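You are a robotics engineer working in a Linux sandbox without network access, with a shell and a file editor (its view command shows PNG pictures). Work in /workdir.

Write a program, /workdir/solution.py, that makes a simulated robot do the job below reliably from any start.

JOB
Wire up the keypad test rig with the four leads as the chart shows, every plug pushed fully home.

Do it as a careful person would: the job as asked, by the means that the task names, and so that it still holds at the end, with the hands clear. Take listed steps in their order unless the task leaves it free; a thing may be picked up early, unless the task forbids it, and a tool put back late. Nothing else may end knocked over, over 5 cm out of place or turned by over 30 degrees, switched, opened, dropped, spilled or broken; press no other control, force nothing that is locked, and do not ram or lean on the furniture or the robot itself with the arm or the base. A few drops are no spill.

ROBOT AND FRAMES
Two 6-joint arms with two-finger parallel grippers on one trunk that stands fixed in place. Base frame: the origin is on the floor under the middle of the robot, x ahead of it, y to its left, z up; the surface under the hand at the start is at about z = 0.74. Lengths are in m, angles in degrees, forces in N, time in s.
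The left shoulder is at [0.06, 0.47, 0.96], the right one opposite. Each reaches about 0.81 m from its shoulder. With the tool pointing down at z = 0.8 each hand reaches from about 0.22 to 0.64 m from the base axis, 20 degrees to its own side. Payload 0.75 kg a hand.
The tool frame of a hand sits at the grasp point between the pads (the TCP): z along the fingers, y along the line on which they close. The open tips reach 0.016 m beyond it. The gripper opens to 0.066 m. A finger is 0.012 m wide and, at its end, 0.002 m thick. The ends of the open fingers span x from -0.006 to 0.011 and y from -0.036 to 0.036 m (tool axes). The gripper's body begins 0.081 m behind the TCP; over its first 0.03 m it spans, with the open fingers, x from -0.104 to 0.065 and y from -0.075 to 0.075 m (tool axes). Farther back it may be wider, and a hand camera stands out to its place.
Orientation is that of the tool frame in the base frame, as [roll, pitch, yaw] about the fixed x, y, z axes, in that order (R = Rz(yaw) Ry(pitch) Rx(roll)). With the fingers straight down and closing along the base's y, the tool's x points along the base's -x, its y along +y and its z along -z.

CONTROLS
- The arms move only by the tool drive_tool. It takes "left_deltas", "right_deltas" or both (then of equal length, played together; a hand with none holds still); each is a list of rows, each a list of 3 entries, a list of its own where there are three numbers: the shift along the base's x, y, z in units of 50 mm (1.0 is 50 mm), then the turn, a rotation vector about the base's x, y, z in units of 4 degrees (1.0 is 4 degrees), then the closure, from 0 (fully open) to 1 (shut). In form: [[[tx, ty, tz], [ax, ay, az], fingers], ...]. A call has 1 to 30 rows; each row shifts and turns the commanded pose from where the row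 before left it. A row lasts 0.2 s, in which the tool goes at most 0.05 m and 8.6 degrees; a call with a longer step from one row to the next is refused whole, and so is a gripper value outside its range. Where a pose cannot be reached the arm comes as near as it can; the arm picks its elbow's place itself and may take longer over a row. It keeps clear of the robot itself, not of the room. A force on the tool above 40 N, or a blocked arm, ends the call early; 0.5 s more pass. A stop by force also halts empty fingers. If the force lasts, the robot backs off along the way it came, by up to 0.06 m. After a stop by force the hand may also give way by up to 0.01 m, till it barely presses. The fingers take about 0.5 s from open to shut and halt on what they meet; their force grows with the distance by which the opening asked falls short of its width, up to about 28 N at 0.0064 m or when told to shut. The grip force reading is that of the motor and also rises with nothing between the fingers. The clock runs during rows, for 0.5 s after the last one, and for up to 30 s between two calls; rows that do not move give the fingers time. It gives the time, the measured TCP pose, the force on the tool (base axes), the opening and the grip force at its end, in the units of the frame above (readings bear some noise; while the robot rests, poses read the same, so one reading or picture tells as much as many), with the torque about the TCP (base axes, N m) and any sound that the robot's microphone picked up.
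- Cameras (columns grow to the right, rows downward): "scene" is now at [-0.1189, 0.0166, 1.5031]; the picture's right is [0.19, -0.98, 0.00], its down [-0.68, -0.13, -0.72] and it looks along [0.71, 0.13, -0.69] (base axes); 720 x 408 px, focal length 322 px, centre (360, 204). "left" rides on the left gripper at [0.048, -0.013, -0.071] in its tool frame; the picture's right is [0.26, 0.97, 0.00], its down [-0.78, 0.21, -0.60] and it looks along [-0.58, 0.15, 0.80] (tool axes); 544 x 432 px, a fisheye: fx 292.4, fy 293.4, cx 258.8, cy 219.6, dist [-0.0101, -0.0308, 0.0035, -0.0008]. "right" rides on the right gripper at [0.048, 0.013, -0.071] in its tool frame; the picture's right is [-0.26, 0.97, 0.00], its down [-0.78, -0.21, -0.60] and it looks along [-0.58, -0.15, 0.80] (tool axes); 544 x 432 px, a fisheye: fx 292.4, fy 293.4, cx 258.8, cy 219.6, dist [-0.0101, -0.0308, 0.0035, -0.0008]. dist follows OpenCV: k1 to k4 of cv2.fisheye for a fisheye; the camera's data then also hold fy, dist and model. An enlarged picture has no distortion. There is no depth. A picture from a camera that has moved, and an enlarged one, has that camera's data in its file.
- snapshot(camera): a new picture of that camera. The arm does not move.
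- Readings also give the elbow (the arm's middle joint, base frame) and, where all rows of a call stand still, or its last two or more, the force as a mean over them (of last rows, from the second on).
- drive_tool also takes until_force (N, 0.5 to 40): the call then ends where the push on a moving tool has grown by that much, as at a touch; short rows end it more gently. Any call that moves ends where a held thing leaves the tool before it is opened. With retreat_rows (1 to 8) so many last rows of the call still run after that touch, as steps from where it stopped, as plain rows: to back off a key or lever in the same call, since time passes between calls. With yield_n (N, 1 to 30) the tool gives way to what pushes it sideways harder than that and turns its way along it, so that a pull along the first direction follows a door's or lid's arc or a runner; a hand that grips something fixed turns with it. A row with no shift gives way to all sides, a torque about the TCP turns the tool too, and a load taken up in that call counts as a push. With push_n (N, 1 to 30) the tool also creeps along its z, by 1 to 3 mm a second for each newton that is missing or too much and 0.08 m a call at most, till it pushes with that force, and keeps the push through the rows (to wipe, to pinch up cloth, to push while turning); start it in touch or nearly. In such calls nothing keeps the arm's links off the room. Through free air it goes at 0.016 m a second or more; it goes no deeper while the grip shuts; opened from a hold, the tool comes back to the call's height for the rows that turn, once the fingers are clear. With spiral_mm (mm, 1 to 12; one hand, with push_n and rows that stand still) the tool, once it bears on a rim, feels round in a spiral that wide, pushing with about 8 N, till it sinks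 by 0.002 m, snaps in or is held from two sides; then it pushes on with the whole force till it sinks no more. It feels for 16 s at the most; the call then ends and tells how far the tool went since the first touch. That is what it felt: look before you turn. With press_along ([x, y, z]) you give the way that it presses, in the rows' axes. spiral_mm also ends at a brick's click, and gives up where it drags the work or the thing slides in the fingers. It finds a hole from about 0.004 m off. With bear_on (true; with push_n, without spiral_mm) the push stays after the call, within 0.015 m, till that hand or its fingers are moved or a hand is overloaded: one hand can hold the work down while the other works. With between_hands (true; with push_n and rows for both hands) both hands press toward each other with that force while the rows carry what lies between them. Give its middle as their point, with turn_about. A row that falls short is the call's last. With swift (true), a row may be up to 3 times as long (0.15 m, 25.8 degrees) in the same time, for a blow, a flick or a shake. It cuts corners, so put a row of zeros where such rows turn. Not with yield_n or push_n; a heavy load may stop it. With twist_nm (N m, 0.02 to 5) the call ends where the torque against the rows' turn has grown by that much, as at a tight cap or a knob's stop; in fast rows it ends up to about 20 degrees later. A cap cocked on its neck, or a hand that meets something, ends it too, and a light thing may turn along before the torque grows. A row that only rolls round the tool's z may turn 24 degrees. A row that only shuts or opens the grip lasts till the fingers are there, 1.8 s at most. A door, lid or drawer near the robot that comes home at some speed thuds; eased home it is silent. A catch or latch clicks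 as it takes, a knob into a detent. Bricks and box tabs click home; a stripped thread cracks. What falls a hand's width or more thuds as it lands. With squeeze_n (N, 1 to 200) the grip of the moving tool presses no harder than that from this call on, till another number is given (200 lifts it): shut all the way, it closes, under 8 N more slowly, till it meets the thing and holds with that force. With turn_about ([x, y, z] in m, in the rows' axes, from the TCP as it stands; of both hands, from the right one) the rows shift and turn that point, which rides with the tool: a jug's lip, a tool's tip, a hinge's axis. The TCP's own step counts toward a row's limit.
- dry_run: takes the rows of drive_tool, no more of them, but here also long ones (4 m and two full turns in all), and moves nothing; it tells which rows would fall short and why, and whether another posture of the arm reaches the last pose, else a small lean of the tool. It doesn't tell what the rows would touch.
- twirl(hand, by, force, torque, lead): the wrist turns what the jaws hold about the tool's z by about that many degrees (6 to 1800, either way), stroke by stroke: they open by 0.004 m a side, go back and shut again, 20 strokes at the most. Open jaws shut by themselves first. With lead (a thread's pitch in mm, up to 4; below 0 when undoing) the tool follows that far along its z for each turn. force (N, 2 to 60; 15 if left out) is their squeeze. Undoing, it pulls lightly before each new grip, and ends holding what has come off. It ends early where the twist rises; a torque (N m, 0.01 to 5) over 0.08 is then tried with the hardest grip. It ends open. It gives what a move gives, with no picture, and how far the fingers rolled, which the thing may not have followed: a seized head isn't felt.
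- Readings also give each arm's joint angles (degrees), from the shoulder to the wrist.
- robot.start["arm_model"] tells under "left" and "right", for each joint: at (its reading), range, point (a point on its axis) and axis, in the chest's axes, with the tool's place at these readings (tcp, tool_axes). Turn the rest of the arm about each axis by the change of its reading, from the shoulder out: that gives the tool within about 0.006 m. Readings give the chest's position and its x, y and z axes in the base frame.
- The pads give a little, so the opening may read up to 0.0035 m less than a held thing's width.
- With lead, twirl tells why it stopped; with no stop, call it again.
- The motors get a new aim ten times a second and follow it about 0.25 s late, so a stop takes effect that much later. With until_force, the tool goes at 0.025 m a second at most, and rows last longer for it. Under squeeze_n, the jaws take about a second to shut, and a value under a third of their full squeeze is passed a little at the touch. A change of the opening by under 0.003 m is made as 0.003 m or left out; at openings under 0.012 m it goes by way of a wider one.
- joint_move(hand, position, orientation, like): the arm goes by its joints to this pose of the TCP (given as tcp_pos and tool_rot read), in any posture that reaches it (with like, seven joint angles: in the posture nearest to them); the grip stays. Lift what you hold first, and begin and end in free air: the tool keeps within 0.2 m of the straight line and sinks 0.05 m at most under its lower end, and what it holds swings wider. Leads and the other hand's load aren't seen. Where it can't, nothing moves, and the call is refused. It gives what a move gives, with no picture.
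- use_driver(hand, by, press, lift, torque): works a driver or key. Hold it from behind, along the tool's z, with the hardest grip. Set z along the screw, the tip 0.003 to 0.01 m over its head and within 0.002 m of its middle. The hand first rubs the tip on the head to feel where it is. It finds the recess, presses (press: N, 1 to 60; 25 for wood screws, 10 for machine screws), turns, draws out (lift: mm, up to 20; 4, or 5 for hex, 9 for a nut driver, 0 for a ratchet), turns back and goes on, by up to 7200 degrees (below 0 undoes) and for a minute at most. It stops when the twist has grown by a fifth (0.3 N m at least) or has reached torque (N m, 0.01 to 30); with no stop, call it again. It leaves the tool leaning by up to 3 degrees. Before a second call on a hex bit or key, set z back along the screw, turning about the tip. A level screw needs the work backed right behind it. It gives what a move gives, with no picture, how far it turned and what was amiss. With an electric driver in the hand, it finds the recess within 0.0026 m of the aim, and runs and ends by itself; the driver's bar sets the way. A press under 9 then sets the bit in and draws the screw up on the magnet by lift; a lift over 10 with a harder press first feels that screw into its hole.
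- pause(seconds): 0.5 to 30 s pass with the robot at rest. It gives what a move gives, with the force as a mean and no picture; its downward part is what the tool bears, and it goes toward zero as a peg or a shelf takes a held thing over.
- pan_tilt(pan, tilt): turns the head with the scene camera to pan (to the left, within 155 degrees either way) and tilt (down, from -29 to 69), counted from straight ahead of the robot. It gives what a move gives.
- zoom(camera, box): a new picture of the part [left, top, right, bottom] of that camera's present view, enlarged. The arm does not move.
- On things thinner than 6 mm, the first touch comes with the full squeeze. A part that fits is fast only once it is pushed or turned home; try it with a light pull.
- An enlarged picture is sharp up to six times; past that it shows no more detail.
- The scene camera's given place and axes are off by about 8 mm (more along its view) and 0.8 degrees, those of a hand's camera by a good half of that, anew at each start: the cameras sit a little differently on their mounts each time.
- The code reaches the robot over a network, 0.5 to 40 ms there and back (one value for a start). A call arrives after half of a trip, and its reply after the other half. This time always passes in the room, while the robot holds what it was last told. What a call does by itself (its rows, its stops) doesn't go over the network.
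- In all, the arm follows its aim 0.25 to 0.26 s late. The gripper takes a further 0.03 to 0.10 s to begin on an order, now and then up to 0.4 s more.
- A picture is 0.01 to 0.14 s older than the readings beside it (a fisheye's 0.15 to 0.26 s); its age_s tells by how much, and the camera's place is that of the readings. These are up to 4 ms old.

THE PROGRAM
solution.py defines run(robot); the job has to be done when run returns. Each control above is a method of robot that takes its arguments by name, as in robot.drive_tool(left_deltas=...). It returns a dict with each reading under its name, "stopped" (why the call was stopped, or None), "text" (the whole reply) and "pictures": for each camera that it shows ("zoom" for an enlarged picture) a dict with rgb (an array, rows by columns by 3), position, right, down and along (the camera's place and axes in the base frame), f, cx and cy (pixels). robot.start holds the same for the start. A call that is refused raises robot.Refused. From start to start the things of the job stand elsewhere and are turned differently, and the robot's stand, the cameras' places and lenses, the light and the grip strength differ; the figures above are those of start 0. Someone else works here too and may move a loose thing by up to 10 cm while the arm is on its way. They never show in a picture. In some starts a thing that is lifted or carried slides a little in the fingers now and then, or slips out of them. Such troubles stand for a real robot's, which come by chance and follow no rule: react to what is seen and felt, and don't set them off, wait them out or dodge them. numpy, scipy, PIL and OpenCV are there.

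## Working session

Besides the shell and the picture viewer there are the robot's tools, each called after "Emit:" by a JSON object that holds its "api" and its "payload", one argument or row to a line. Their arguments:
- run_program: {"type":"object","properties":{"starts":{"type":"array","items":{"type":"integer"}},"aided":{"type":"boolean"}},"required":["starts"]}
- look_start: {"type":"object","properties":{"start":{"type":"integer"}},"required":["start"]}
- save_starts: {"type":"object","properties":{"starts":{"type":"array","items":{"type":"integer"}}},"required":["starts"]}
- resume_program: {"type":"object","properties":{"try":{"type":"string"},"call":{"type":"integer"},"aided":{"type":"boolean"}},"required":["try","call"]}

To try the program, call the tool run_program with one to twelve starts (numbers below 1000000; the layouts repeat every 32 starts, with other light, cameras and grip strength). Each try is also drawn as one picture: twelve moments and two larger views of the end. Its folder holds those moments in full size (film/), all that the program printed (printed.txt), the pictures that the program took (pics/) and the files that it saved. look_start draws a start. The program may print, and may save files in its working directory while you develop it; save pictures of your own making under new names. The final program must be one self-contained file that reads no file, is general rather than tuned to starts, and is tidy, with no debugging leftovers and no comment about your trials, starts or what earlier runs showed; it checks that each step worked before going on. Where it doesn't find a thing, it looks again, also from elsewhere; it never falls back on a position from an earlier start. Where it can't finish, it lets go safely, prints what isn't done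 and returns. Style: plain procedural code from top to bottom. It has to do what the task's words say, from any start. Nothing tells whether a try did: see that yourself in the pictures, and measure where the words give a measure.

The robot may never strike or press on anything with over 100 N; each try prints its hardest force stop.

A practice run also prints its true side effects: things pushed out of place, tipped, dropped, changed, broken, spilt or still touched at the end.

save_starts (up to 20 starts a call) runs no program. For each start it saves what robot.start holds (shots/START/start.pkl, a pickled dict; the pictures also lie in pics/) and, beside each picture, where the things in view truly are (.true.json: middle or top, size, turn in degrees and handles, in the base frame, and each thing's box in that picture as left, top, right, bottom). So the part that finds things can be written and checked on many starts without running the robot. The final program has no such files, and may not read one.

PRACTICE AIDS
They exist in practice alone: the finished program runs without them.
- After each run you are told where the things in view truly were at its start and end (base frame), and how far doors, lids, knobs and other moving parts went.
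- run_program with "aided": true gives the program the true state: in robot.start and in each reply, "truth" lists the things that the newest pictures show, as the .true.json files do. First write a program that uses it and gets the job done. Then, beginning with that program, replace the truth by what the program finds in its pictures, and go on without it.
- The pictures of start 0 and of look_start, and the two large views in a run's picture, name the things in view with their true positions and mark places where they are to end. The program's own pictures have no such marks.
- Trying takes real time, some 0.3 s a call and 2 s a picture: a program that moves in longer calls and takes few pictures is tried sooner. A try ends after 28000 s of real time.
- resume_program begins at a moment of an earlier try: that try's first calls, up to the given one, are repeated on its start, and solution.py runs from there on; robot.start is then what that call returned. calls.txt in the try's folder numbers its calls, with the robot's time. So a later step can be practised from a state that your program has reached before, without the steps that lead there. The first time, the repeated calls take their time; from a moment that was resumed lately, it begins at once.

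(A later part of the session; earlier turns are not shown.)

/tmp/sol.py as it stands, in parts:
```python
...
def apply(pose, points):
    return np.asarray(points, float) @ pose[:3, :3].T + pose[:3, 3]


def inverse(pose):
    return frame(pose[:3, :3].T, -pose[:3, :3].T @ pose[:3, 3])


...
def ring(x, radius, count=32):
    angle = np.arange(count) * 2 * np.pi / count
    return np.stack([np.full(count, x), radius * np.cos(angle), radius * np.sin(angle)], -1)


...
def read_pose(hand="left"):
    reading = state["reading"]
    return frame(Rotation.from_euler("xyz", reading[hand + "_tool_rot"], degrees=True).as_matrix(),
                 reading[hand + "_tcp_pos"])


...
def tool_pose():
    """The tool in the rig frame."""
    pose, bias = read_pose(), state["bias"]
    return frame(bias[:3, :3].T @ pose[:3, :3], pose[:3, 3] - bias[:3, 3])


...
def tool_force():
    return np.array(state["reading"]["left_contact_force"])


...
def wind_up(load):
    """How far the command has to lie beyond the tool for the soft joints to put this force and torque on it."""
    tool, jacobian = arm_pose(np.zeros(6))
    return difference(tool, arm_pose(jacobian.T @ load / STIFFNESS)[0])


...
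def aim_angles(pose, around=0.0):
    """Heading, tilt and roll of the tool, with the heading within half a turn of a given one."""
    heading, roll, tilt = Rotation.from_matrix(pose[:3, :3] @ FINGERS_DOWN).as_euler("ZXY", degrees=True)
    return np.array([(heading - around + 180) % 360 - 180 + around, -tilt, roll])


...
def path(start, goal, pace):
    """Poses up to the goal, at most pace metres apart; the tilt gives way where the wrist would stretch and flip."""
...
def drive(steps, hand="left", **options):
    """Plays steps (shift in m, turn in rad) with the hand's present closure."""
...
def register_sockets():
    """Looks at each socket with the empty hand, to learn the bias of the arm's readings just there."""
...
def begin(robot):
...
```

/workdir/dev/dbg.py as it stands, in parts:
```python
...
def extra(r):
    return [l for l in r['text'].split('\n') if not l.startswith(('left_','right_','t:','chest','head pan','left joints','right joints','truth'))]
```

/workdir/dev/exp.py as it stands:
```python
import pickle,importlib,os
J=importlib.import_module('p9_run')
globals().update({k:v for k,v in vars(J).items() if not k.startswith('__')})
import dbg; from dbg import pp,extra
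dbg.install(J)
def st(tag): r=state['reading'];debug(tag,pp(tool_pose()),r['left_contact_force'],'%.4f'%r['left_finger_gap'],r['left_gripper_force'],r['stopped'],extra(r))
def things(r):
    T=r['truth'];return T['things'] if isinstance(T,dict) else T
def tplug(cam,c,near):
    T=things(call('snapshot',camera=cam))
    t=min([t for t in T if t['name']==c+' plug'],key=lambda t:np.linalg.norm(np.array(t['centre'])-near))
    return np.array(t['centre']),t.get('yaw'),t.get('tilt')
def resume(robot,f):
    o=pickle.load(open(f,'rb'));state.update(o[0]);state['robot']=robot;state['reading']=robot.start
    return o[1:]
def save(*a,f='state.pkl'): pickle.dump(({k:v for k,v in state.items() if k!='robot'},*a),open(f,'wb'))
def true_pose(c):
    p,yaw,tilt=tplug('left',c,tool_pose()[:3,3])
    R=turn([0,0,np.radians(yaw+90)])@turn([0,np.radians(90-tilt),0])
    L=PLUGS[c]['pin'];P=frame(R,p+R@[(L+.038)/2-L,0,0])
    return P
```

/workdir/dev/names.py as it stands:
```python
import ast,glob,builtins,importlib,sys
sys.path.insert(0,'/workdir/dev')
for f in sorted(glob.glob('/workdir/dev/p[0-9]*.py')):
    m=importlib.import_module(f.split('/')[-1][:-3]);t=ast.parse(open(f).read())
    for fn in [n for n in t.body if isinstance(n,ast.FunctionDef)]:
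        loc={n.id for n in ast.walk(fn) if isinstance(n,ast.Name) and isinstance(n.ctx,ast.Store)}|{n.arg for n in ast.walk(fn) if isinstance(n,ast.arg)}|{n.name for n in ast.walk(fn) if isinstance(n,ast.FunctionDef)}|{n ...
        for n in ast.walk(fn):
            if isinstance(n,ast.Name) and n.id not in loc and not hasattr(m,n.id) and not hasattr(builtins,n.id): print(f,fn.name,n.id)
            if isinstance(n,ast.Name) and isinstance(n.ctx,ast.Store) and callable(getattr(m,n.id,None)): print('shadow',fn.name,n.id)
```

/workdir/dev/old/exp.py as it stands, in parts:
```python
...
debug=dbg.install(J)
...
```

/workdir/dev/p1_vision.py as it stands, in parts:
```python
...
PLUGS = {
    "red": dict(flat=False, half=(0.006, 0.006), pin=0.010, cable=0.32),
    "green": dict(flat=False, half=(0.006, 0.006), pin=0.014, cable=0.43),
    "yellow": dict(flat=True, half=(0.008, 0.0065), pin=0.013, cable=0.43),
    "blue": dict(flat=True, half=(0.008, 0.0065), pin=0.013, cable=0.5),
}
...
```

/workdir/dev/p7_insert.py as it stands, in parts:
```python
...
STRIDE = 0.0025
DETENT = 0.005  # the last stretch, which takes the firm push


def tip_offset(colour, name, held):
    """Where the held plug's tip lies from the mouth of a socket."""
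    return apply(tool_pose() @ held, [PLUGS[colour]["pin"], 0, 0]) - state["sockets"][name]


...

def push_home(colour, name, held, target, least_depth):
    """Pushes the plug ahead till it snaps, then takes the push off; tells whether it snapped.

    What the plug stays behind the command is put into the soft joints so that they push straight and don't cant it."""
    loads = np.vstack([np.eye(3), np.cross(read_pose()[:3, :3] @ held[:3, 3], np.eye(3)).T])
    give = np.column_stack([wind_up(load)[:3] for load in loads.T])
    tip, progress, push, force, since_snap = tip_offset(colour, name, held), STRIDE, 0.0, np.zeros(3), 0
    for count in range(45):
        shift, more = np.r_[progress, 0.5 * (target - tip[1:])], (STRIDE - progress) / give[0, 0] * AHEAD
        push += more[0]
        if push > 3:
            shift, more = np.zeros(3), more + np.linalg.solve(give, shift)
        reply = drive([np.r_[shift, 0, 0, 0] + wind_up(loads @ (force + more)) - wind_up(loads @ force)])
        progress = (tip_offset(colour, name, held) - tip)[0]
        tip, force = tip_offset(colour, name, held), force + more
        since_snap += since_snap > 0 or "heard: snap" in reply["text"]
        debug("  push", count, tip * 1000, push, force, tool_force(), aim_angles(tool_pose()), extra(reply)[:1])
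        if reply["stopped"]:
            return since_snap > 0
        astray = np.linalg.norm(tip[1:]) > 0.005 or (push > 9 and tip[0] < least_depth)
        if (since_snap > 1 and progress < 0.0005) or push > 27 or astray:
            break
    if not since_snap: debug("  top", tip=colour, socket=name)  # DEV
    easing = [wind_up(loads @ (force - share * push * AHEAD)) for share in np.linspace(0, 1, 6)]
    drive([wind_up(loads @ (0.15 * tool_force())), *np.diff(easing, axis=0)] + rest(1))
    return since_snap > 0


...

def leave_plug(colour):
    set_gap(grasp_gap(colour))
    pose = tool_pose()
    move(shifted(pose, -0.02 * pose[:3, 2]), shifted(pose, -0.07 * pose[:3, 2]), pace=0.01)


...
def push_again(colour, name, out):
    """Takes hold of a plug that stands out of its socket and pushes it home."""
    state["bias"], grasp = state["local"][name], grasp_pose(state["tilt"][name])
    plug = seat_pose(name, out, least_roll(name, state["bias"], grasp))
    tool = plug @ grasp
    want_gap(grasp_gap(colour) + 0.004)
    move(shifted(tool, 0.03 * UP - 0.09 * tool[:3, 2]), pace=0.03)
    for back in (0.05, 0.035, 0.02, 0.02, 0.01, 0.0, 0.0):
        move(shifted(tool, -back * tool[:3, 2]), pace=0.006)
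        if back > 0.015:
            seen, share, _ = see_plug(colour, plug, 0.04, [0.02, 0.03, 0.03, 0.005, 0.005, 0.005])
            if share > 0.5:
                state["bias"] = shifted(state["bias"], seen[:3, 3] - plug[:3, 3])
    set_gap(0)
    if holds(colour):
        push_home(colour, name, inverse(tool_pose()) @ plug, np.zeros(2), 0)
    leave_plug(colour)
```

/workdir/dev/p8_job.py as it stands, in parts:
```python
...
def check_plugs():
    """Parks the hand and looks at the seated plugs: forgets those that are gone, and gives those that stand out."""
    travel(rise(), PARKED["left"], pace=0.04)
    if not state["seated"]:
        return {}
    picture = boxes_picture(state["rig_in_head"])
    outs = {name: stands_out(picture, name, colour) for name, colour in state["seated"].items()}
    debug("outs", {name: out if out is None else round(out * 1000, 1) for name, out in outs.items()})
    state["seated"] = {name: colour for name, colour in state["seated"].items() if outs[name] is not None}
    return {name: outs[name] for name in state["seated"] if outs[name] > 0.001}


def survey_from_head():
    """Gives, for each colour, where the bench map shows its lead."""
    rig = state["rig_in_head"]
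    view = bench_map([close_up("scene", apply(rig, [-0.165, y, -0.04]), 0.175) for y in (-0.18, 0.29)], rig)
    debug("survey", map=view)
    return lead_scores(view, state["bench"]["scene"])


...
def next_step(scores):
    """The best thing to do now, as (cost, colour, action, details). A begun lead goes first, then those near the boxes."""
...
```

```bash
cd /workdir/dev; mkdir -p old4; cp p*.py old4/; python - <<'EOF'
s=open('p7_insert.py').read()
a=s.index("def push_home(");b=s.index("def leave_plug(")
new='''def spring(held, force):
    """The wind-up of the joints that puts this force on the held plug without canting it."""
    return wind_up(np.r_[force, np.cross(read_pose()[:3, :3] @ held[:3, 3], force)])


def rocking(colour, held, push):
    """Offsets of the command that lead the plug's rear once round its tip while it is pushed."""
    arm = -read_pose()[:3, :3] @ apply(held, [PLUGS[colour]["pin"], 0, 0])
    offsets = []
    for side in np.vstack([ring(0, 1, 8)[:, [0, 2, 1]], np.zeros(3)]):
        lean = np.cross(side, AHEAD) * np.radians(2)
        offsets.append(np.r_[np.cross(lean, arm), lean] + spring(held, push * AHEAD + 2 * side))
    return offsets


def push_home(colour, name, held, target, least_depth, most):
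    """Feeds the plug in, rocks it under a growing push till it snaps, and takes the push off; tells whether it snapped."""
    tip, progress, push, snapped = tip_offset(colour, name, held), STRIDE, 0.0, False
    for _ in range(30):
        before = spring(held, push * AHEAD) - np.r_[progress * AHEAD, 0, 0, 0]
        if push < 3:
            push += (STRIDE - progress) / spring(held, AHEAD)[0]
            offsets = [spring(held, push * AHEAD) + np.r_[0, 0.5 * (target - tip[1:]) * (tip[0] < 0.002), 0, 0, 0]]
        else:
            push += 2.5
            offsets = rocking(colour, held, push)
        reply = drive(np.diff([before, *offsets], axis=0))
        progress, tip = (tip_offset(colour, name, held) - tip)[0], tip_offset(colour, name, held)
        snapped = "heard: snap" in reply["text"]
        debug("  push", tip * 1000, push, tool_force(), aim_angles(tool_pose()), extra(reply)[:1])
        if reply["stopped"]:
            return snapped
        astray = np.linalg.norm(tip[1:]) > 0.006 or tip[0] > PLUGS[colour]["pin"] + 0.007
        if snapped or astray or push > (most if tip[0] > least_depth else 8):
            break
    debug("* pushed", name, snapped, tip * 1000, push)
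    pushes = np.r_[push, [push + 3 * snapped] * 3, np.linspace(push, 0, 6), 0]
    return "heard: snap" in drive(np.diff([spring(held, newtons * AHEAD) for newtons in pushes], axis=0))["text"] or snapped


def press_in(colour, name, held, target, least_depth):
    """Pushes till the plug snaps, once more if it sticks in the hole; tells whether it snapped."""
    for _ in range(2):
        snapped = push_home(colour, name, held, target, least_depth, 25)
        if snapped or not max(least_depth, 0.003) < tip_offset(colour, name, held)[0] < PLUGS[colour]["pin"] + 0.005:
            break
    return snapped


'''
s=s[:a]+new+s[b:]
s=s.replace("push_home(colour, name, inverse(tool_pose()) @ plug, np.zeros(2), 0)","push_home(colour, name, inverse(tool_pose()) @ plug, np.zeros(2), 0, 25 if out > LOOSE else 10)")
s=s.replace('''DETENT = 0.005  # the last stretch, which takes the firm push
''','''DETENT = 0.005  # the last stretch, which takes the firm push
PLAY, LOOSE = 0.001, 0.002  # how far a plug that is home may stand out, and from where on it no longer holds
''')
open('p7_insert.py','w').write(s)
s=open('p8_job.py').read()
s=s.replace('''    return {name: outs[name] for name in state["seated"] if outs[name] > 0.001}''','''    allowed = PLAY if len(state["seated"]) == 2 * len(PLUGS) else LOOSE
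    return {name: outs[name] for name in state["seated"] if outs[name] > allowed}''')
open('p8_job.py','w').write(s)
EOF
python names.py 2>&1 | tail -5; cat > ../solution.py <<'EOF'
import sys; sys.path.insert(0,'/workdir/dev')
from exp import *
EOF
```

```text
(no output)
```

Emit:
{"api": "run_program", "payload": {
  "starts": [15,7,1,3,4,6]
}}

```text
start 15: the program ran to its end; ended at 799 s after 573 calls; force stops 1, the hardest at 40 N; side effects: none; picture: runs/043_start15/film.png
truly, at the start (base frame, m): red lead middle [0.491, 0.059, 0.743]; red plug middle [0.503, 0.24, 0.746], turned -7.0 degrees; red plug middle [0.495, -0.123, 0.746], turned -176.0 degrees; yellow lead middle [0.385, 0.192, 0.743]; yellow plug middle [0.37, 0.43, 0.746], turned 3.0 degrees; yellow plug middle [0.399, -0.046, 0.746], turned -177.0 degrees; green lead middle [0.447, 0.074, 0.743]; green plug middle [0.484, 0.31, 0.746], turned -8.0 degrees; green plug middle [0.411, -0.162, 0.746], turned 171.0 degrees; blue lead middle [0.342, 0.228, 0.742]; blue plug middle [0.35, 0.501, 0.746], turned -2.0 degrees; blue plug middle [0.333, -0.046, 0.746], turned 178.0 degrees
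truly, at the end (base frame, m): red lead middle [0.447, -0.007, 0.766]; red plug middle [0.51, -0.102, 0.784], turned -95.0 degrees; red plug middle [0.51, -0.011, 0.785], turned -95.0 degrees; yellow lead middle [0.408, 0.204, 0.762]; yellow plug middle [0.512, 0.289, 0.785], turned -90.0 degrees; yellow plug middle [0.512, 0.143, 0.784], turned -90.0 degrees; green lead middle [0.416, 0.167, 0.768]; green plug middle [0.513, 0.237, 0.785], turned -90.0 degrees; green plug middle [0.513, 0.039, 0.785], turned 89.0 degrees; blue lead middle [0.41, 0.208, 0.757]; blue plug middle [0.512, 0.393, 0.785], turned -90.0 degrees; blue plug middle [0.512, 0.091, 0.785], turned -89.0 degrees; top frame middle [0.46, -0.442, 0.761], turned -90.0 degrees; green membrane middle [0.46, -0.53, 0.757], turned -90.0 degrees; parts rest middle [0.46, -0.53, 0.748], turned -90.0 degrees; blue dome sheet middle [0.46, -0.618, 0.759], turned -90.0 degrees
  45.1  * step red tug -1.21 [-33.85 112.94] [-40.  22. -12.] 0.03 [-163.33  241.68]
  84.8  * step red connect 2.68 [-82.   257.68] [ 0. 26.  0.] 5 V [-203.07  403.46]
 140.8  * pushed 5 V True [ 9.21 -1.96 -0.85] 11.10
 151.3  * step blue connect 0.00 [-174.85  449.  ] [ 0. 26.  0.] A [-175.89  428.31]
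 201.6  * pushed A True [12.65 -1.28 -0.49] 8.30
 210.4  * step blue connect 0.00 [-192.85 -107.89] [ 0. 26.  0.] COLS None
 261.2  * pushed COLS True [11.65 -1.44 -0.65] 8.75
 271.1  * step green connect 3.68 [-137.84  284.31] [ 0. 26.  0.] TRIG [-102.84  417.04]
 323.7  * pushed TRIG True [14.16 -1.28 -2.17] 8.07
 333.6  * step green connect 3.36 [-75.3  260.85] [-15.  26. -22.] START None
 344.2  * FAILED
 353.6  * step green tug 5.87 [-48.53 206.06] [-160.   22.   12.] 0.03 [-160.17  203.73]
 400.6  * FAILED
 407.2  * step red connect 3.26 [-93.26 135.44] [ 0. 26.  0.] LAMP None
 473.9  * pushed LAMP True [19.89 -3.96 -2.68] 25.95
 484.6  * step green tug 4.97 [-112.33    8.98] [ 0. 22.  0.] 0.02 [-221.09   80.81]
 538.0  * step green tug 4.71 [-198.66   63.8 ] [ 0. 22.  0.] 0.02 [-220.55   -1.24]
 576.1  * step green connect 0.00 [-171.07   16.15] [ 0. 26.  0.] START None
 627.0  * pushed START True [14.91 -1.83 -1.82] 13.21
 637.1  * step yellow connect 0.00 [-154.84  376.82] [ 0. 26.  0.] C [-154.84  356.1 ]
 687.8  * pushed C True [12.31 -1.51 -0.65] 9.18
 697.0  * step yellow connect 0.00 [-127.  -112.8] [ 0. 26.  0.] ROWS None
 749.5  * pushed ROWS True [13.16 -1.58 -1.94] 10.94
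 759.8  * step again 5 V 1.08
 788.3  * pushed 5 V False [10.52 -2.94 -2.06] 10.61

start 7: the program ran to its end; ended at 1981 s after 1421 calls; force stops 1, the hardest at 40 N; side effects: none; picture: runs/043_start7/film.png
truly, at the start (base frame, m): red lead middle [0.426, 0.088, 0.745]; red plug middle [0.406, 0.268, 0.746], turned 14.0 degrees; red plug middle [0.408, -0.09, 0.746], turned 166.0 degrees; yellow lead middle [0.394, 0.12, 0.743]; yellow plug middle [0.435, 0.354, 0.746], turned -5.0 degrees; yellow plug middle [0.365, -0.115, 0.746], turned 179.0 degrees; green lead middle [0.34, 0.111, 0.743]; green plug middle [0.385, 0.346, 0.746], turned -11.0 degrees; green plug middle [0.295, -0.124, 0.746], turned 169.0 degrees; blue lead middle [0.279, 0.27, 0.742]; blue plug middle [0.282, 0.544, 0.746], turned -1.0 degrees; blue plug middle [0.276, -0.003, 0.746], turned 179.0 degrees
truly, at the end (base frame, m): red lead middle [0.414, -0.051, 0.784]; red plug middle [0.461, 0.037, 0.785], turned -88.0 degrees; red plug middle [0.46, -0.053, 0.785], turned 86.0 degrees; yellow lead middle [0.354, 0.234, 0.761]; yellow plug middle [0.462, 0.339, 0.785], turned -90.0 degrees; yellow plug middle [0.463, 0.193, 0.785], turned -90.0 degrees; green lead middle [0.352, 0.203, 0.758]; green plug middle [0.463, 0.287, 0.785], turned -90.0 degrees; green plug middle [0.463, 0.089, 0.785], turned -90.0 degrees; blue lead middle [0.339, 0.293, 0.758]; blue plug middle [0.462, 0.443, 0.784], turned -90.0 degrees; blue plug middle [0.462, 0.141, 0.785], turned -90.0 degrees; top frame middle [0.41, -0.392, 0.761], turned -90.0 degrees; green membrane middle [0.41, -0.48, 0.757], turned -90.0 degrees; parts rest middle [0.41, -0.48, 0.748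], turned -90.0 degrees; blue dome sheet middle [0.41, -0.568, 0.759], turned -90.0 degrees
V False [10.03 -3.01 -6.88] 10.89
 849.1  * pushed 5 V False [ 9.83 -3.11 -6.73] 0.00
 867.6  * FAILED
 884.8  * step red tug 4.97 [-198.12  -22.17] [-180.   22.    0.] 0.02 [-140.55  -78.76]
 926.5  * step red connect 4.00 [-144.07   -9.25] [ 0. 26.  0.] 5 V None
 979.6  * pushed 5 V False [ 9.19 -2.23 -6.03] 10.94
 982.8  * pushed 5 V False [ 9.01 -2.37 -5.96] 0.00
1023.1  * pushed 5 V False [ 9.65 -3.01 -6.73] 11.22
1026.3  * pushed 5 V False [ 9.34 -3.11 -6.6 ] 0.00
1044.7  * FAILED
1061.9  * step red tug 4.83 [-208.48  -77.72] [-180.   22.    0.] 0.02 [-159.99 -118.64]
1104.9  * step red connect 0.00 [-102.67  -22.62] [ 0. 26.  0.] 5 V None
1158.8  * pushed 5 V False [ 8.25 -2.36 -5.7 ] 13.46
1162.0  * pushed 5 V False [ 8.05 -2.69 -5.63] 0.00
1200.7  * pushed 5 V False [10.01 -2.53 -5.64] 11.23
1203.9  * pushed 5 V False [ 9.98 -2.92 -5.67] 0.00
1222.2  * FAILED
1239.5  * step red tug 4.84 [-211.67  -71.91] [-180.   22.    0.] 0.02 [-160.03 -118.64]
1281.4  * step red tug 4.67 [-142.32  -76.97] [ 0. 22.  0.] 0.02 [-180.45  -81.28]
1320.2  * FAILED
1328.3  * step red connect 4.00 [-84.64 -29.59] [ 0. 26.  0.] 5 V None
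1380.0  * pushed 5 V False [ 8.16 -2.23 -5.98] 11.20
1383.2  * pushed 5 V False [ 7.91 -2.57 -5.89] 0.00
1421.1  * pushed 5 V False [ 8.44 -2.55 -6.13] 11.19
1424.3  * pushed 5 V False [ 8.26 -2.8  -5.92] 0.00
1462.6  * pushed 5 V False [ 8.81 -2.64 -5.97] 11.04
1465.8  * pushed 5 V False [ 5.48 -2.43 -5.93] 0.00
1484.2  * FAILED
1501.4  * step red tug 5.46 [-220.19  -93.35] [160.  22.   0.] 0.03 [-140.29 -138.67]
1541.7  * step red tug 4.64 [-129.84  -66.64] [ 0. 22.  0.] 0.02 [-161.28  -39.54]
1570.4  * FAILED
1578.4  * step red tug 4.85 [-142.1   -57.51] [ 0. 22.  0.] 0.02 [-161.01  -19.09]
1625.7  * FAILED
1633.7  * step red tug 4.82 [-142.64  -57.49] [ 0. 22.  0.] 0.02 [-161.    -19.09]
1669.4  * FAILED
1676.5  * step red tug 4.89 [-156.26  -72.09] [ 0. 22.  0.] 0.02 [-120.48  -81.27]
1712.7  * step red tug 5.26 [-192.63 -108.78] [-180.   22.    0.] 0.02 [-159.61 -138.7 ]
1754.7  * step red tug 4.97 [-128.74  -51.7 ] [ 0. 22.  0.] 0.02 [-161.11  -19.22]
1801.3  * step red connect 1.64 [-110.27  -48.07] [ 0. 26.  0.] 5 V None
1849.5  * pushed 5 V True [12.01 -0.42 -1.88] 8.72
1860.0  * step blue connect 0.00 [-194.83  436.28] [ 0. 20.  0.] A [-194.41  417.39]
1912.6  * pushed A True [14.58  0.31 -1.56] 11.33
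1922.3  * step blue connect 0.00 [-132.01 -123.78] [ 0. 26.  0.] COLS None
1971.2  * pushed COLS True [13.97 -0.34 -0.35] 8.34

start 1: the program ran to its end; ended at 601 s after 441 calls; force stops 0; side effects: none; picture: runs/043_start1/film.png
truly, at the start (base frame, m): red lead middle [0.481, 0.034, 0.743]; red plug middle [0.464, 0.215, 0.746], turned 5.0 degrees; red plug middle [0.498, -0.147, 0.746], turned -175.0 degrees; yellow lead middle [0.432, 0.084, 0.743]; yellow plug middle [0.402, 0.321, 0.746], turned 7.0 degrees; yellow plug middle [0.463, -0.152, 0.746], turned -173.0 degrees; green lead middle [0.339, 0.101, 0.743]; green plug middle [0.332, 0.34, 0.746], turned 2.0 degrees; green plug middle [0.346, -0.138, 0.746], turned -178.0 degrees; blue lead middle [0.32, 0.206, 0.742]; blue plug middle [0.321, 0.48, 0.746], turned 0.0 degrees; blue plug middle [0.317, -0.067, 0.746], turned 180.0 degrees
truly, at the end (base frame, m): red lead middle [0.416, -0.05, 0.765]; red plug middle [0.51, -0.103, 0.784], turned -94.0 degrees; red plug middle [0.51, -0.011, 0.785], turned -94.0 degrees; yellow lead middle [0.394, 0.193, 0.762]; yellow plug middle [0.512, 0.289, 0.785], turned -90.0 degrees; yellow plug middle [0.512, 0.143, 0.785], turned -90.0 degrees; green lead middle [0.4, 0.162, 0.762]; green plug middle [0.513, 0.237, 0.785], turned -90.0 degrees; green plug middle [0.513, 0.039, 0.785], turned -89.0 degrees; blue lead middle [0.392, 0.242, 0.757]; blue plug middle [0.513, 0.393, 0.785], turned -90.0 degrees; blue plug middle [0.513, 0.091, 0.785], turned -90.0 degrees; top frame middle [0.46, -0.442, 0.761], turned -90.0 degrees; green membrane middle [0.46, -0.53, 0.757], turned -90.0 degrees; parts rest middle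 [0.46, -0.53, 0.748], turned -90.0 degrees; blue dome sheet middle [0.46, -0.618, 0.759], turned -90.0 degrees
  46.6  * step red connect 4.40 [-63.77 164.08] [ -8.  26. -16.] 5 V [-225.51  397.39]
 110.2  * pushed 5 V True [10.54 -0.82  3.57] 13.59
 120.7  * step red connect 0.20 [-77.89 104.76] [ 0. 26.  0.] LAMP None
 183.9  * pushed LAMP True [17.55 -3.64 -1.91] 23.36
 194.2  * step yellow tug 4.63 [-120.53  210.41] [ 0. 22.  0.] 0.02 [-139.95  238.64]
 232.7  * step yellow connect 2.68 [-136.43  299.19] [ 0. 26.  0.] C [-220.    417.28]
 283.6  * pushed C True [12.42 -1.18 -0.69] 5.96
 293.0  * step yellow connect 0.00 [-90.81 -43.02] [ 0. 26.  0.] ROWS None
 340.3  * pushed ROWS True [14.21 -1.02 -1.4 ] 8.07
 350.0  * step blue connect 0.51 [-203.35  427.64] [ 0. 26.  0.] A [-203.94  406.93]
 399.9  * pushed A True [12.94 -0.51 -0.37] 5.92
 408.8  * step blue connect 0.00 [-208.3  -125.55] [ 0. 26.  0.] COLS None
 460.4  * pushed COLS True [14.   -1.16 -0.72] 9.11
 470.2  * step green connect 0.33 [-193.67  288.39] [ 0. 26.  0.] TRIG [-220.42  397.27]
 524.0  * pushed TRIG True [15.47 -1.16 -1.87] 8.93
 533.5  * step green connect 0.00 [-181.47  -79.45] [ 0. 26.  0.] START None
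 590.5  * pushed START True [15.6  -2.7  -1.52] 13.86

start 3: the program ran to its end; ended at 2271 s after 1558 calls; force stops 2, the hardest at 40 N; side effects: none; picture: runs/043_start3/film.png
truly, at the start (base frame, m): red lead middle [0.402, 0.269, 0.743]; red plug middle [0.395, 0.45, 0.746], turned 5.0 degrees; red plug middle [0.414, 0.088, 0.746], turned -170.0 degrees; yellow lead middle [0.422, 0.134, 0.743]; yellow plug middle [0.436, 0.372, 0.746], turned -4.0 degrees; yellow plug middle [0.41, -0.104, 0.746], turned 177.0 degrees; green lead middle [0.375, 0.142, 0.743]; green plug middle [0.372, 0.381, 0.746], turned 1.0 degrees; green plug middle [0.378, -0.097, 0.746], turned -179.0 degrees; blue lead middle [0.262, 0.185, 0.742]; blue plug middle [0.261, 0.459, 0.746], turned 0.0 degrees; blue plug middle [0.263, -0.088, 0.746], turned -180.0 degrees
truly, at the end (base frame, m): red lead middle [0.327, 0.092, 0.761]; red plug middle [0.344, 0.15, 0.746], turned -68.0 degrees; red plug middle [0.459, 0.086, 0.785], turned -89.0 degrees; yellow lead middle [0.348, 0.319, 0.763]; yellow plug middle [0.462, 0.389, 0.785], turned -90.0 degrees; yellow plug middle [0.462, 0.243, 0.785], turned -90.0 degrees; green lead middle [0.352, 0.264, 0.76]; green plug middle [0.463, 0.337, 0.785], turned -90.0 degrees; green plug middle [0.463, 0.139, 0.785], turned -90.0 degrees; blue lead middle [0.256, 0.179, 0.743]; blue plug middle [0.26, 0.452, 0.746], turned -2.0 degrees; blue plug middle [0.263, -0.095, 0.746], turned -179.0 degrees; top frame middle [0.41, -0.342, 0.761], turned -90.0 degrees; green membrane middle [0.41, -0.43, 0.757], turned -90.0 degrees; parts rest middle [0.41, -0.43, 0.748], turned -90.0 degrees; blue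 dome sheet middle [0.41, -0.518, 0.759], turned -90.0 degrees
* pushed LAMP False [11.97  0.7  -6.75] 10.73
1095.0  * pushed LAMP False [11.62  0.17 -6.92] 0.00
1131.9  * pushed LAMP False [11.74  1.03 -6.37] 8.69
1135.2  * pushed LAMP False [11.25  0.68 -6.24] 0.00
1153.8  * FAILED
1169.0  * step red connect 2.37 [-135.27  168.49] [ 0. 26.  0.] LAMP [-134.51  147.78]
1227.4  * pushed LAMP False [11.43  1.48 -6.07] 13.53
1235.7  * pushed LAMP False [11.46  0.69 -6.21] 6.27
1272.6  * pushed LAMP False [11.66  0.9  -6.34] 8.68
1276.1  * pushed LAMP False [11.21  0.56 -6.24] 0.00
1317.8  * pushed LAMP True [16.24  1.13 -4.79] 14.06
1327.8  * step red connect 0.00 [-124.54   -7.67] [ 0. 26.  0.] 5 V None
1376.8  * pushed 5 V False [ 9.24 -1.15 -6.88] 8.31
1380.1  * pushed 5 V False [ 8.8  -1.59 -6.81] 0.00
1398.6  * FAILED
1415.0  * step red tug 4.63 [-177.47   -8.73] [-180.   22.    0.] 0.02 [-198.64   20.  ]
1472.2  * step red tug 4.63 [-184.13    7.1 ] [-180.   22.    0.] 0.02 [-158.76  -20.55]
1521.0  * step red connect 2.58 [-122.32  -61.54] [ 8. 26.  8.] 5 V None
1559.9  * FAILED
1576.3  * step red tug 4.77 [-169.27   38.01] [-180.   22.    0.] 0.02 [-218.88  -19.23]
1633.5  * step red tug 4.63 [-190.59  -20.14] [-180.   22.    0.] 0.02 [-158.76  -40.55]
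1676.2  * FAILED
1689.0  * step red connect 4.60 [-137.7   -41.28] [ 0. 26.  8.] 5 V None
1783.1  * FAILED
1799.5  * step red tug 4.65 [-171.72   12.32] [-180.   22.    0.] 0.02 [-198.94  -19.15]
1846.8  * step red connect 2.00 [-158.62    7.78] [ 0. 26. 16.] 5 V None
1896.1  * pushed 5 V False [ 6.16 -0.58 -7.21] 8.72
1899.4  * pushed 5 V False [ 5.85 -1.01 -7.99] 0.00
1916.8  * FAILED
1933.2  * step red connect 4.00 [-111.32  -11.94] [ 0. 26.  0.] 5 V None
1984.4  * pushed 5 V False [ 7.91 -0.44 -6.53] 10.92
1987.7  * pushed 5 V False [ 7.57 -1.24 -6.5 ] 0.00
2025.0  * pushed 5 V False [ 9.49 -0.58 -7.1 ] 10.71
2028.3  * pushed 5 V False [ 8.87 -1.32 -7.22] 0.00
2046.7  * FAILED
2063.1  * step red tug 4.68 [-166.64    5.41] [ 0. 22.  0.] 0.02 [-160.15  -41.35]
2101.4  * step red tug 4.64 [-178.39  -33.9 ] [-180.   22.    0.] 0.02 [-158.82    0.68]
2145.4  * step red tug 4.67 [-160.89   -4.77] [ 0. 22.  0.] 0.02 [-160.31  -41.32]
2182.6  * step red connect 4.00 [-146.33   12.88] [ 0. 26.  0.] 5 V None
2237.6  * pushed 5 V False [ 6.49 -0.03 -7.32] 13.16
2240.9  * pushed 5 V False [ 5.03 -0.79 -7.55] 0.00
2258.3  * FAILED
Not done: the red lead is not plugged into 5 V.
Not done: the blue lead is not plugged into A.
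Not done: the blue lead is not plugged into COLS.

start 4: the program ran to its end; ended at 743 s after 556 calls; force stops 0; side effects: none; picture: runs/043_start4/film.png
truly, at the start (base frame, m): red lead middle [0.444, 0.131, 0.744]; red plug middle [0.458, 0.312, 0.746], turned -1.0 degrees; red plug middle [0.419, -0.049, 0.746], turned 171.0 degrees; yellow lead middle [0.388, 0.039, 0.743]; yellow plug middle [0.4, 0.277, 0.746], turned -3.0 degrees; yellow plug middle [0.376, -0.199, 0.746], turned 177.0 degrees; green lead middle [0.351, 0.118, 0.743]; green plug middle [0.363, 0.357, 0.746], turned -3.0 degrees; green plug middle [0.339, -0.12, 0.746], turned 177.0 degrees; blue lead middle [0.423, 0.137, 0.742]; blue plug middle [0.403, 0.409, 0.746], turned 9.0 degrees; blue plug middle [0.477, -0.127, 0.746], turned -166.0 degrees
truly, at the end (base frame, m): red lead middle [0.421, 0.017, 0.768]; red plug middle [0.51, -0.053, 0.785], turned -92.0 degrees; red plug middle [0.511, 0.037, 0.784], turned -90.0 degrees; yellow lead middle [0.396, 0.246, 0.761]; yellow plug middle [0.512, 0.339, 0.785], turned -90.0 degrees; yellow plug middle [0.512, 0.193, 0.785], turned -90.0 degrees; green lead middle [0.402, 0.166, 0.763]; green plug middle [0.513, 0.287, 0.785], turned -90.0 degrees; green plug middle [0.513, 0.089, 0.785], turned -89.0 degrees; blue lead middle [0.39, 0.294, 0.757]; blue plug middle [0.512, 0.443, 0.785], turned -90.0 degrees; blue plug middle [0.513, 0.141, 0.785], turned -90.0 degrees; top frame middle [0.46, -0.392, 0.761], turned -90.0 degrees; green membrane middle [0.46, -0.48, 0.757], turned -90.0 degrees; parts rest middle [0.46, -0.48, 0.748], turned -90.0 degrees; blue dome sheet middle [0.46, -0.568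, 0.759], turned -90.0 degrees
  45.6  * step red connect 2.80 [-68.2  211.82] [-8. 26. -8.] 5 V [-181.86  317.65]
 105.1  * pushed 5 V True [12.05 -2.75 -3.07] 13.46
 116.4  * step red tug 5.51 [-200.14  -46.79] [ 0. 22.  0.] 0.02 [-180.74  -81.14]
 150.7  * step red connect 2.32 [-109.92  -13.85] [ 0. 26.  0.] LAMP None
 202.0  * pushed LAMP False [ 8.78 -1.61 -6.99] 13.01
 205.3  * pushed LAMP False [ 8.44 -1.36 -6.89] 0.00
 242.3  * pushed LAMP False [ 8.15 -1.51 -5.94] 10.51
 250.2  * pushed LAMP False [ 7.91 -1.19 -6.49] 5.62
 268.4  * FAILED
 284.4  * step green connect 0.24 [-162.59  252.61] [ 0. 26.  0.] TRIG [-178.92  277.24]
 335.7  * pushed TRIG True [16.46 -0.52 -1.11] 9.57
 345.1  * step green connect 0.00 [-192.11 -205.04] [ 0. 26.  0.] START None
 396.9  * pushed START True [16.44 -0.2  -2.07] 10.75
 406.9  * step red connect 2.00 [-100.95   12.36] [ 0. 26.  0.] LAMP None
 454.1  * pushed LAMP True [10.78 -0.55 -1.82] 8.38
 464.7  * step blue connect 4.09 [-125.15  307.19] [ 0. 20.  0.] A [-223.17  398.84]
 516.3  * pushed A True [13.99 -0.42 -0.52] 6.08
 525.2  * step blue tug 5.07 [-109.78  -24.87] [ 0. 22.  0.] 0.02 [-140.39   81.3 ]
 563.8  * step blue connect 1.41 [-100.59  -27.57] [ 0. 26.  0.] COLS None
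 613.7  * pushed COLS True [13.54 -0.33 -0.73] 9.18
 623.6  * step yellow connect 2.09 [-124.81  166.77] [ 0. 26.  0.] C [-216.48  296.91]
 673.5  * pushed C True [10.89 -0.33 -0.21] 6.45
 682.5  * step yellow connect 0.00 [-151.6 -168.3] [ 0. 26.  0.] ROWS None
 732.5  * pushed ROWS True [12.8  -0.47 -0.36] 8.43

start 6: the program ran to its end; ended at 1731 s after 1232 calls; force stops 4, the hardest at 40 N; side effects: none; picture: runs/043_start6/film.png
truly, at the start (base frame, m): red lead middle [0.4, 0.056, 0.743]; red plug middle [0.372, 0.235, 0.746], turned 8.0 degrees; red plug middle [0.427, -0.123, 0.746], turned -173.0 degrees; yellow lead middle [0.4, 0.03, 0.744]; yellow plug middle [0.413, 0.259, 0.746], turned 21.0 degrees; yellow plug middle [0.388, -0.198, 0.746], turned -160.0 degrees; green lead middle [0.464, 0.115, 0.743]; green plug middle [0.441, 0.353, 0.746], turned 6.0 degrees; green plug middle [0.487, -0.123, 0.746], turned -174.0 degrees; blue lead middle [0.284, 0.054, 0.742]; blue plug middle [0.277, 0.327, 0.746], turned 1.0 degrees; blue plug middle [0.291, -0.219, 0.746], turned -179.0 degrees; top frame middle [0.46, -0.442, 0.761], turned -90.0 degrees
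truly, at the end (base frame, m): red lead middle [0.449, -0.023, 0.766]; red plug middle [0.51, -0.012, 0.786], turned -93.0 degrees; red plug middle [0.51, -0.103, 0.784], turned -95.0 degrees; yellow lead middle [0.396, 0.193, 0.76]; yellow plug middle [0.512, 0.289, 0.785], turned -90.0 degrees; yellow plug middle [0.512, 0.143, 0.785], turned -90.0 degrees; green lead middle [0.422, 0.192, 0.767]; green plug middle [0.513, 0.237, 0.785], turned -90.0 degrees; green plug middle [0.513, 0.039, 0.785], turned -90.0 degrees; blue lead middle [0.39, 0.242, 0.759]; blue plug middle [0.512, 0.393, 0.785], turned -90.0 degrees; blue plug middle [0.513, 0.091, 0.785], turned -90.0 degrees; top frame middle [0.46, -0.442, 0.761], turned -90.0 degrees; green membrane middle [0.46, -0.53, 0.757], turned -90.0 degrees; parts rest middle [0.46, -0.53, 0.748], turned -90.0 degrees; blue dome sheet middle [0.46, -0.618, 0.759], turned -90.0 degrees

 765.5  * step yellow connect 0.00 [-209.66 -144.98] [ 0. 26.  0.] ROWS None
 815.6  * pushed ROWS True [13.51 -0.29 -0.48] 8.38
 825.5  * step red tug -2.73 [-126.06    1.47] [-180.   22.    0.] 0.02 [-220.87    1.04]
 847.1  * FAILED
 854.5  * step red tug -2.72 [-124.69    1.7 ] [-180.   22.    0.] 0.02 [-220.94    0.98]
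 876.0  * FAILED
 883.4  * step red tug -2.71 [-120.43    2.91] [-180.   22.    0.] 0.02 [-221.03    0.89]
 904.6  * FAILED
 912.0  * step red tug 4.80 [-117.81    4.5 ] [-180.   22.    0.] 0.02 [-221.04    0.87]
 933.2  * FAILED
 941.1  * step red tug 4.79 [-118.73    3.54] [-180.   22.    0.] 0.02 [-221.04    0.87]
 962.7  * FAILED
 970.1  * step red tug 4.82 [-110.1     2.91] [-180.   22.    0.] 0.02 [-221.07  -19.16]
 991.9  * FAILED
 999.5  * step red tug 4.82 [-109.55    2.31] [-180.   22.    0.] 0.02 [-221.01  -19.09]
1021.5  * FAILED
1028.9  * step red tug 4.83 [-108.05    4.33] [-180.   22.    0.] 0.02 [-221.13  -19.24]
1050.6  * FAILED
1058.0  * step red tug 4.83 [-108.47    3.88] [-180.   22.    0.] 0.02 [-221.07  -19.16]
1079.3  * FAILED
1087.2  * step red tug 4.83 [-106.68    7.01] [-180.   22.    0.] 0.02 [-221.18  -19.32]
1108.5  * FAILED
1116.1  * step red tug 4.84 [-104.19    8.65] [-180.   22.    0.] 0.02 [-221.15  -19.28]
1137.7  * FAILED
1145.5  * step red tug 4.96 [-210.27   80.34] [ 0. 22.  0.] 0.02 [-119.39  181.21]
1173.5  * FAILED
1181.1  * step blue connect 3.50 [-247.83  275.49] [ 0. 20.  0.] A [-99.49 379.1 ]
1234.0  * pushed A True [12.79  0.53 -0.4 ] 8.18
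1243.3  * step blue connect 0.00 [-222.58 -144.68] [ 0. 26.  0.] COLS None
1295.2  * pushed COLS True [14.16  0.2  -0.72] 8.86
1322.7  * step red tug 4.84 [-202.36   65.07] [ 0. 22.  0.] 0.02 [-201.35  -39.91]
1364.6  * step red connect 0.33 [-61.91  -4.36] [ 0. 26.  0.] 5 V [-81.84   1.33]
1423.2  * pushed 5 V False [ 6.65 -4.36 -4.47] 15.69
1426.4  * pushed 5 V False [ 5.22 -4.88 -4.66] 0.00
1445.4  * FAILED
1462.7  * step red connect 4.00 [-126.     -4.43] [ 0. 26.  0.] 5 V [-146.58   -6.85]
1522.2  * pushed 5 V False [ 8.67 -4.72 -5.  ] 18.24
1525.5  * pushed 5 V False [ 6.58 -5.22 -5.48] 0.00
1544.3  * FAILED
1561.6  * step red tug 4.63 [-182.4   -13.47] [ 0. 22.  0.] 0.02 [-200.92   21.  ]
1600.5  * step red connect 0.64 [-151.91    9.25] [ 0. 26.  0.] 5 V [-172.55   11.1 ]
1650.2  * pushed 5 V True [ 9.85  0.67 -1.08] 8.41
1660.9  * step red connect 0.00 [-239.3  -159.03] [ 0. 26.  0.] LAMP None
1721.2  * pushed LAMP True [16.43 -1.22 -2.92] 16.27
```

```bash
cd /workdir/runs; f(){ awk -v a=$2 -v b=$3 '$1>=a && $1<=b' $1/log.txt | grep -v "options\|socket\| plug \| at " | sed "s/\['stops.*//" | cut -c1-150; echo; }; f 043_start4 186 243; f 043_start1 160 184; f 043_start6 1405 1424
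```

```text
 186.1    held [0.1  0.   0.04] mm [-0.   -0.31 -0.26] deg
 186.1    miss [-9.59 -0.2   0.02] [-19.59 -78.14   0.1 ] mm [-9.74  0.5  -0.09] deg TRUE None
 186.1    lined call 146
 186.9    push [-7.1  -0.76  0.32] 0.00 [-11.1  12.9   2.4] [ 0.15 25.14 -9.74] []
 187.6    push [-4.8  -0.46 -0.28] 0.00 [-11.3  12.3   2. ] [ 0.15 25.14 -9.74] []
 188.4    push [-2.8  -0.26  1.02] 0.09 [-10.7  11.9   1.8] [ 0.15 25.14 -9.74] []
 189.1    push [-0.38  1.45 -0.12] 0.32 [-11.1  12.5   3.5] [ 0.14 25.24 -9.73] []
 189.8    push [ 1.82 -0.01 -0.12] 0.36 [-11.8  12.6   3.1] [ 0.04 25.24 -9.74] []
 190.5    push [ 2.58 -0.23 -0.24] 0.49 [-14.1  15.3   4. ] [ 0.16 25.03 -9.57] []
 191.2    push [ 3.55  0.1  -0.1 ] 1.28 [-16.3  14.9   3.2] [ 0.01 24.92 -9.49] []
 191.9    push [ 3.75  0.1  -0.1 ] 1.97 [-12.9  11.7   4.8] [ 0.01 24.92 -9.49] []
 192.6    push [ 3.95  0.1  -0.1 ] 3.01 [-15.5  12.8   4.3] [ 0.01 24.92 -9.49] []
 195.0    push [ 7.25 -0.73 -2.76] 5.51 [ 1.1 -7.4  4.2] [ 0.53 24.81 -9.49] []
 197.3    push [ 8.2  -1.31 -4.67] 8.01 [-3.5 -7.9  5.1] [ 0.4  24.61 -9.41] []
 199.6    push [ 8.15 -1.37 -5.6 ] 10.51 [-6.4 -6.2  4.4] [ 0.34 24.38 -8.98] []
 202.0    push [ 8.78 -1.61 -6.99] 13.01 [-4.5 -9.3  2.4] [ 0.07 24.59 -9.06] []
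 202.0  * pushed LAMP False [ 8.78 -1.61 -6.99] 13.01
 205.3    push [ 8.44 -1.36 -6.89] 0.00 [-8.2  7.3 -0.3] [-0.15 24.4  -9.17] []
 205.3  * pushed LAMP False [ 8.44 -1.36 -6.89] 0.00
 221.3    held [-1.69 -0.06  3.06] mm [ 0.02 -7.9  -0.61] deg
 221.3    miss [-46.26  -1.7    6.84] [-56.18 -79.73   5.56] mm [-10.61  -7.3    0.48] deg TRUE None
 225.3    held [-1.8  -0.05  3.11] mm [ 0.01 -7.73 -0.5 ] deg
 225.3    miss [-19.56  -2.45   1.21] [-29.56 -80.4    1.26] mm [-9.98  0.33  0.02] deg TRUE None
 228.7    held [-1.79 -0.08  3.1 ] mm [ 0.01 -7.65 -0.5 ] deg
 228.7    miss [-8.96 -0.6   0.2 ] [-18.96 -78.55   0.26] mm [-9.98  0.41  0.  ] deg TRUE None
 228.7    lined call 180
 229.5    push [-6.86 -0.41  0.3 ] 0.00 [-12.3  13.4   2.1] [ 0.51 17.84 -9.83] []
 230.2    push [-4.48  0.14  0.15] 0.17 [-12.8  12.9   1.6] [ 0.63 17.74 -9.83] []
 231.0    push [-1.78 -0.1  -0.04] 0.22 [-12.8  13.1   1.9] [ 0.6  17.74 -9.92] []
 231.7    push [ 0.82  0.3  -0.44] 0.14 [-12.5  13.1   1.3] [ 0.6  17.74 -9.92] []
 232.4    push [ 2.4   0.27 -0.5 ] 0.09 [-14.3  14.5   3.2] [ 0.67 17.63 -9.74] []
 233.1    push [ 2.97 -0.2  -0.55] 0.48 [-16.6  14.7   3.7] [ 0.52 17.53 -9.65] []
 233.8    push [ 3.67 -0.14 -0.47] 1.29 [-10.4   9.8   3.4] [ 0.58 17.52 -9.46] []
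 234.5    push [ 3.87 -0.24 -0.57] 2.04 [-16.7  15.4   4.1] [ 0.58 17.52 -9.46] []
 235.2    push [ 4.59 -0.08 -0.52] 3.01 [-14.9  12.5   4.9] [ 0.46 17.62 -9.46] []
 237.6    push [ 7.03 -1.09 -3.36] 5.51 [  3.2 -10.    3.3] [ 0.96 17.73 -9.72] []
 239.9    push [ 7.87 -0.93 -4.43] 8.01 [  0.7 -10.3   3.2] [ 1.16 17.4  -9.26] []
 242.3    push [ 8.15 -1.51 -5.94] 10.51 [-5.8 -5.3  2.3] [ 0.71 17.4  -9.08] []
 242.3  * pushed LAMP False [ 8.15 -1.51 -5.94] 10.51

 160.4    push [-1.45 -0.03  0.31] 0.00 [-11.2  11.5   3. ] [ -0.04  25.99 -25.09] []
 161.2    push [ 0.64 -1.49 -0.3 ] -0.04 [-12.3  11.6   3.4] [ -0.13  25.99 -25.09] []
 161.9    push [ 0.93 -1.45 -0.12] 0.13 [-12.3  11.7   3.2] [ -0.28  25.97 -24.98] []
 162.6    push [ 1.46 -1.38 -0.24] 1.03 [-14.2  12.4   3.7] [ -0.44  25.72 -24.91] []
 163.4    push [ 2.48 -1.59  0.01] 1.83 [-1.7 -2.6  3.5] [ -0.38  25.79 -25.2 ] []
 164.3    push [ 2.69 -1.57 -0.03] 2.43 [-12.6  11.6   2.3] [ -0.68  25.96 -24.96] []
 165.0    push [ 2.88 -1.66 -0.06] 3.36 [-10.3   6.9   3. ] [ -0.58  25.87 -25.07] []
 167.4    push [ 5.28 -1.72 -0.32] 5.86 [-1.8 -4.5  1.3] [ -0.03  26.13 -25.17] []
 169.8    push [ 6.12 -2.89 -1.9 ] 8.36 [-2.9 -5.6  2.4] [ -0.33  25.99 -25.07] []
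 172.2    push [ 6.62 -3.2  -2.92] 10.86 [-8.5 -0.4  0.2] [  0.11  25.76 -25.04] []
 174.5    push [ 6.94 -3.62 -3.24] 13.36 [-10.1  -2.2   1.3] [ -0.52  26.16 -24.84] []
 176.8    push [ 7.63 -4.17 -3.94] 15.86 [-8.  -5.4  0.2] [ -0.62  26.15 -24.83] []
 179.2    push [ 8.87 -4.21 -4.  ] 18.36 [-10.5  -4.5  -0.5] [ -0.52  26.29 -24.43] []
 181.5    push [11.92 -3.95 -3.48] 20.86 [-15.7   0.1  -2.7] [ -0.85  26.69 -24.73] []
 183.9    push [17.55 -3.64 -1.91] 23.36 [-10.7  -6.5  -0.4] [ -0.85  26.82 -24.8 ] ['heard: snap']
 183.9  * pushed LAMP True [17.55 -3.64 -1.91] 23.36

1423.2  * pushed 5 V False [ 6.65 -4.36 -4.47] 15.69
```

```bash
cd /workdir/dev; python - <<'EOF'
s=open('p7_insert.py').read()
a=s.index("def rocking(");b=s.index("def leave_plug(")
new='''def rocking(colour, held, push, sway):
    """Offsets of the command that lead the plug's rear once round its tip while it is pushed."""
    arm = -read_pose()[:3, :3] @ apply(held, [PLUGS[colour]["pin"], 0, 0])
    offsets = []
    for side in sway * np.vstack([ring(0, 1, 8)[:, [0, 2, 1]], np.zeros(3)]):
        lean = np.cross(side, AHEAD) * np.radians(2)
        offsets.append(np.r_[np.cross(lean, arm), lean] + spring(held, push * AHEAD + 2 * side))
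    return np.array(offsets)


def push_home(colour, name, held, target, least_depth, most, sway):
    """Feeds the plug in, rocks it under a growing push till it snaps, and takes the push off; tells whether it snapped."""
    tip, progress, push, snapped = tip_offset(colour, name, held), STRIDE, 0.0, False
    for _ in range(40):
        before = spring(held, push * AHEAD) - np.r_[progress * AHEAD, 0, 0, 0]
        error = target - tip[1:]
        centring = np.r_[0, 0.6 * (error - np.clip(error, -0.0008, 0.0008) * (push > 1 or tip[0] > 0.002)), 0, 0, 0]
        if push < 3:
            push += (STRIDE - progress) / spring(held, AHEAD)[0]
        else:
            push += 2.5 if sway else 1.2
        offsets = rocking(colour, held, push, sway) if sway and push > 5 else [spring(held, push * AHEAD)]
        reply = drive(np.diff([before, *(offsets + centring[None])], axis=0))
        progress, tip = (tip_offset(colour, name, held) - tip)[0], tip_offset(colour, name, held)
        snapped = "heard: snap" in reply["text"]
        debug("  push", tip * 1000, push, tool_force(), aim_angles(tool_pose()), extra(reply)[:1])
        if reply["stopped"]:
            return snapped
        astray = np.linalg.norm(tip[1:]) > 0.006 or tip[0] > PLUGS[colour]["pin"] + 0.007
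        if snapped or astray or push > (most if tip[0] > least_depth else 9):
            break
    debug("* pushed", name, snapped, tip * 1000, push, sway)
    pushes = np.r_[push, [push + 3 * snapped] * 3, np.linspace(push, 0, 6), 0]
    return "heard: snap" in drive(np.diff([spring(held, newtons * AHEAD) for newtons in pushes], axis=0))["text"] or snapped


def press_in(colour, name, held, target, least_depth):
    """Pushes till the plug snaps, once more if it sticks in the hole; tells whether it snapped."""
    for sway in PLUGS[colour]["sway"]:
        snapped = push_home(colour, name, held, target, least_depth, 25, sway)
        if snapped or not max(least_depth, 0.003) < tip_offset(colour, name, held)[0] < PLUGS[colour]["pin"] + 0.005:
            break
    return snapped


'''
s=s[:a]+new+s[b:]
s=s.replace("25 if out > LOOSE else 10)",'25 if out > LOOSE else 10, PLUGS[colour]["sway"][0])')
open('p7_insert.py','w').write(s)
s=open('p1_vision.py').read()
s=s.replace("pin=0.010, cable=0.32)","pin=0.010, cable=0.32, sway=(0, 0.4))").replace("cable=0.43)","cable=0.43, sway=(1, 1))").replace("cable=0.5)","cable=0.5, sway=(1, 1))")
open('p1_vision.py','w').write(s)
EOF
cat > ../solution.py <<'EOF'
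import sys; sys.path.insert(0,'/workdir/dev')
from exp import *
def run(robot):
    begin(robot)
    w=state['wiring'];state['wiring']={'red':w['red'],'yellow':w['yellow'][:1]};register_sockets();state['wiring']=w
    for n in SOCKETS: state['local'].setdefault(n,state['local']['C'])
    ls=J.lead_steps
    J.lead_steps=lambda c,*a: ls(c,*a) if c=='red' else []
    for _ in range(4):
        check_plugs()
        if len(state['seated'])==2: break
        cost,colour,action,details=next_step(survey_from_head())
        if action is None: break
        debug('* step',colour,action.__name__,cost)
        state["tried"].append((colour, action, details[0][:3, 3]))
        action(colour,*details)
EOF
```

```text
(no output)
```

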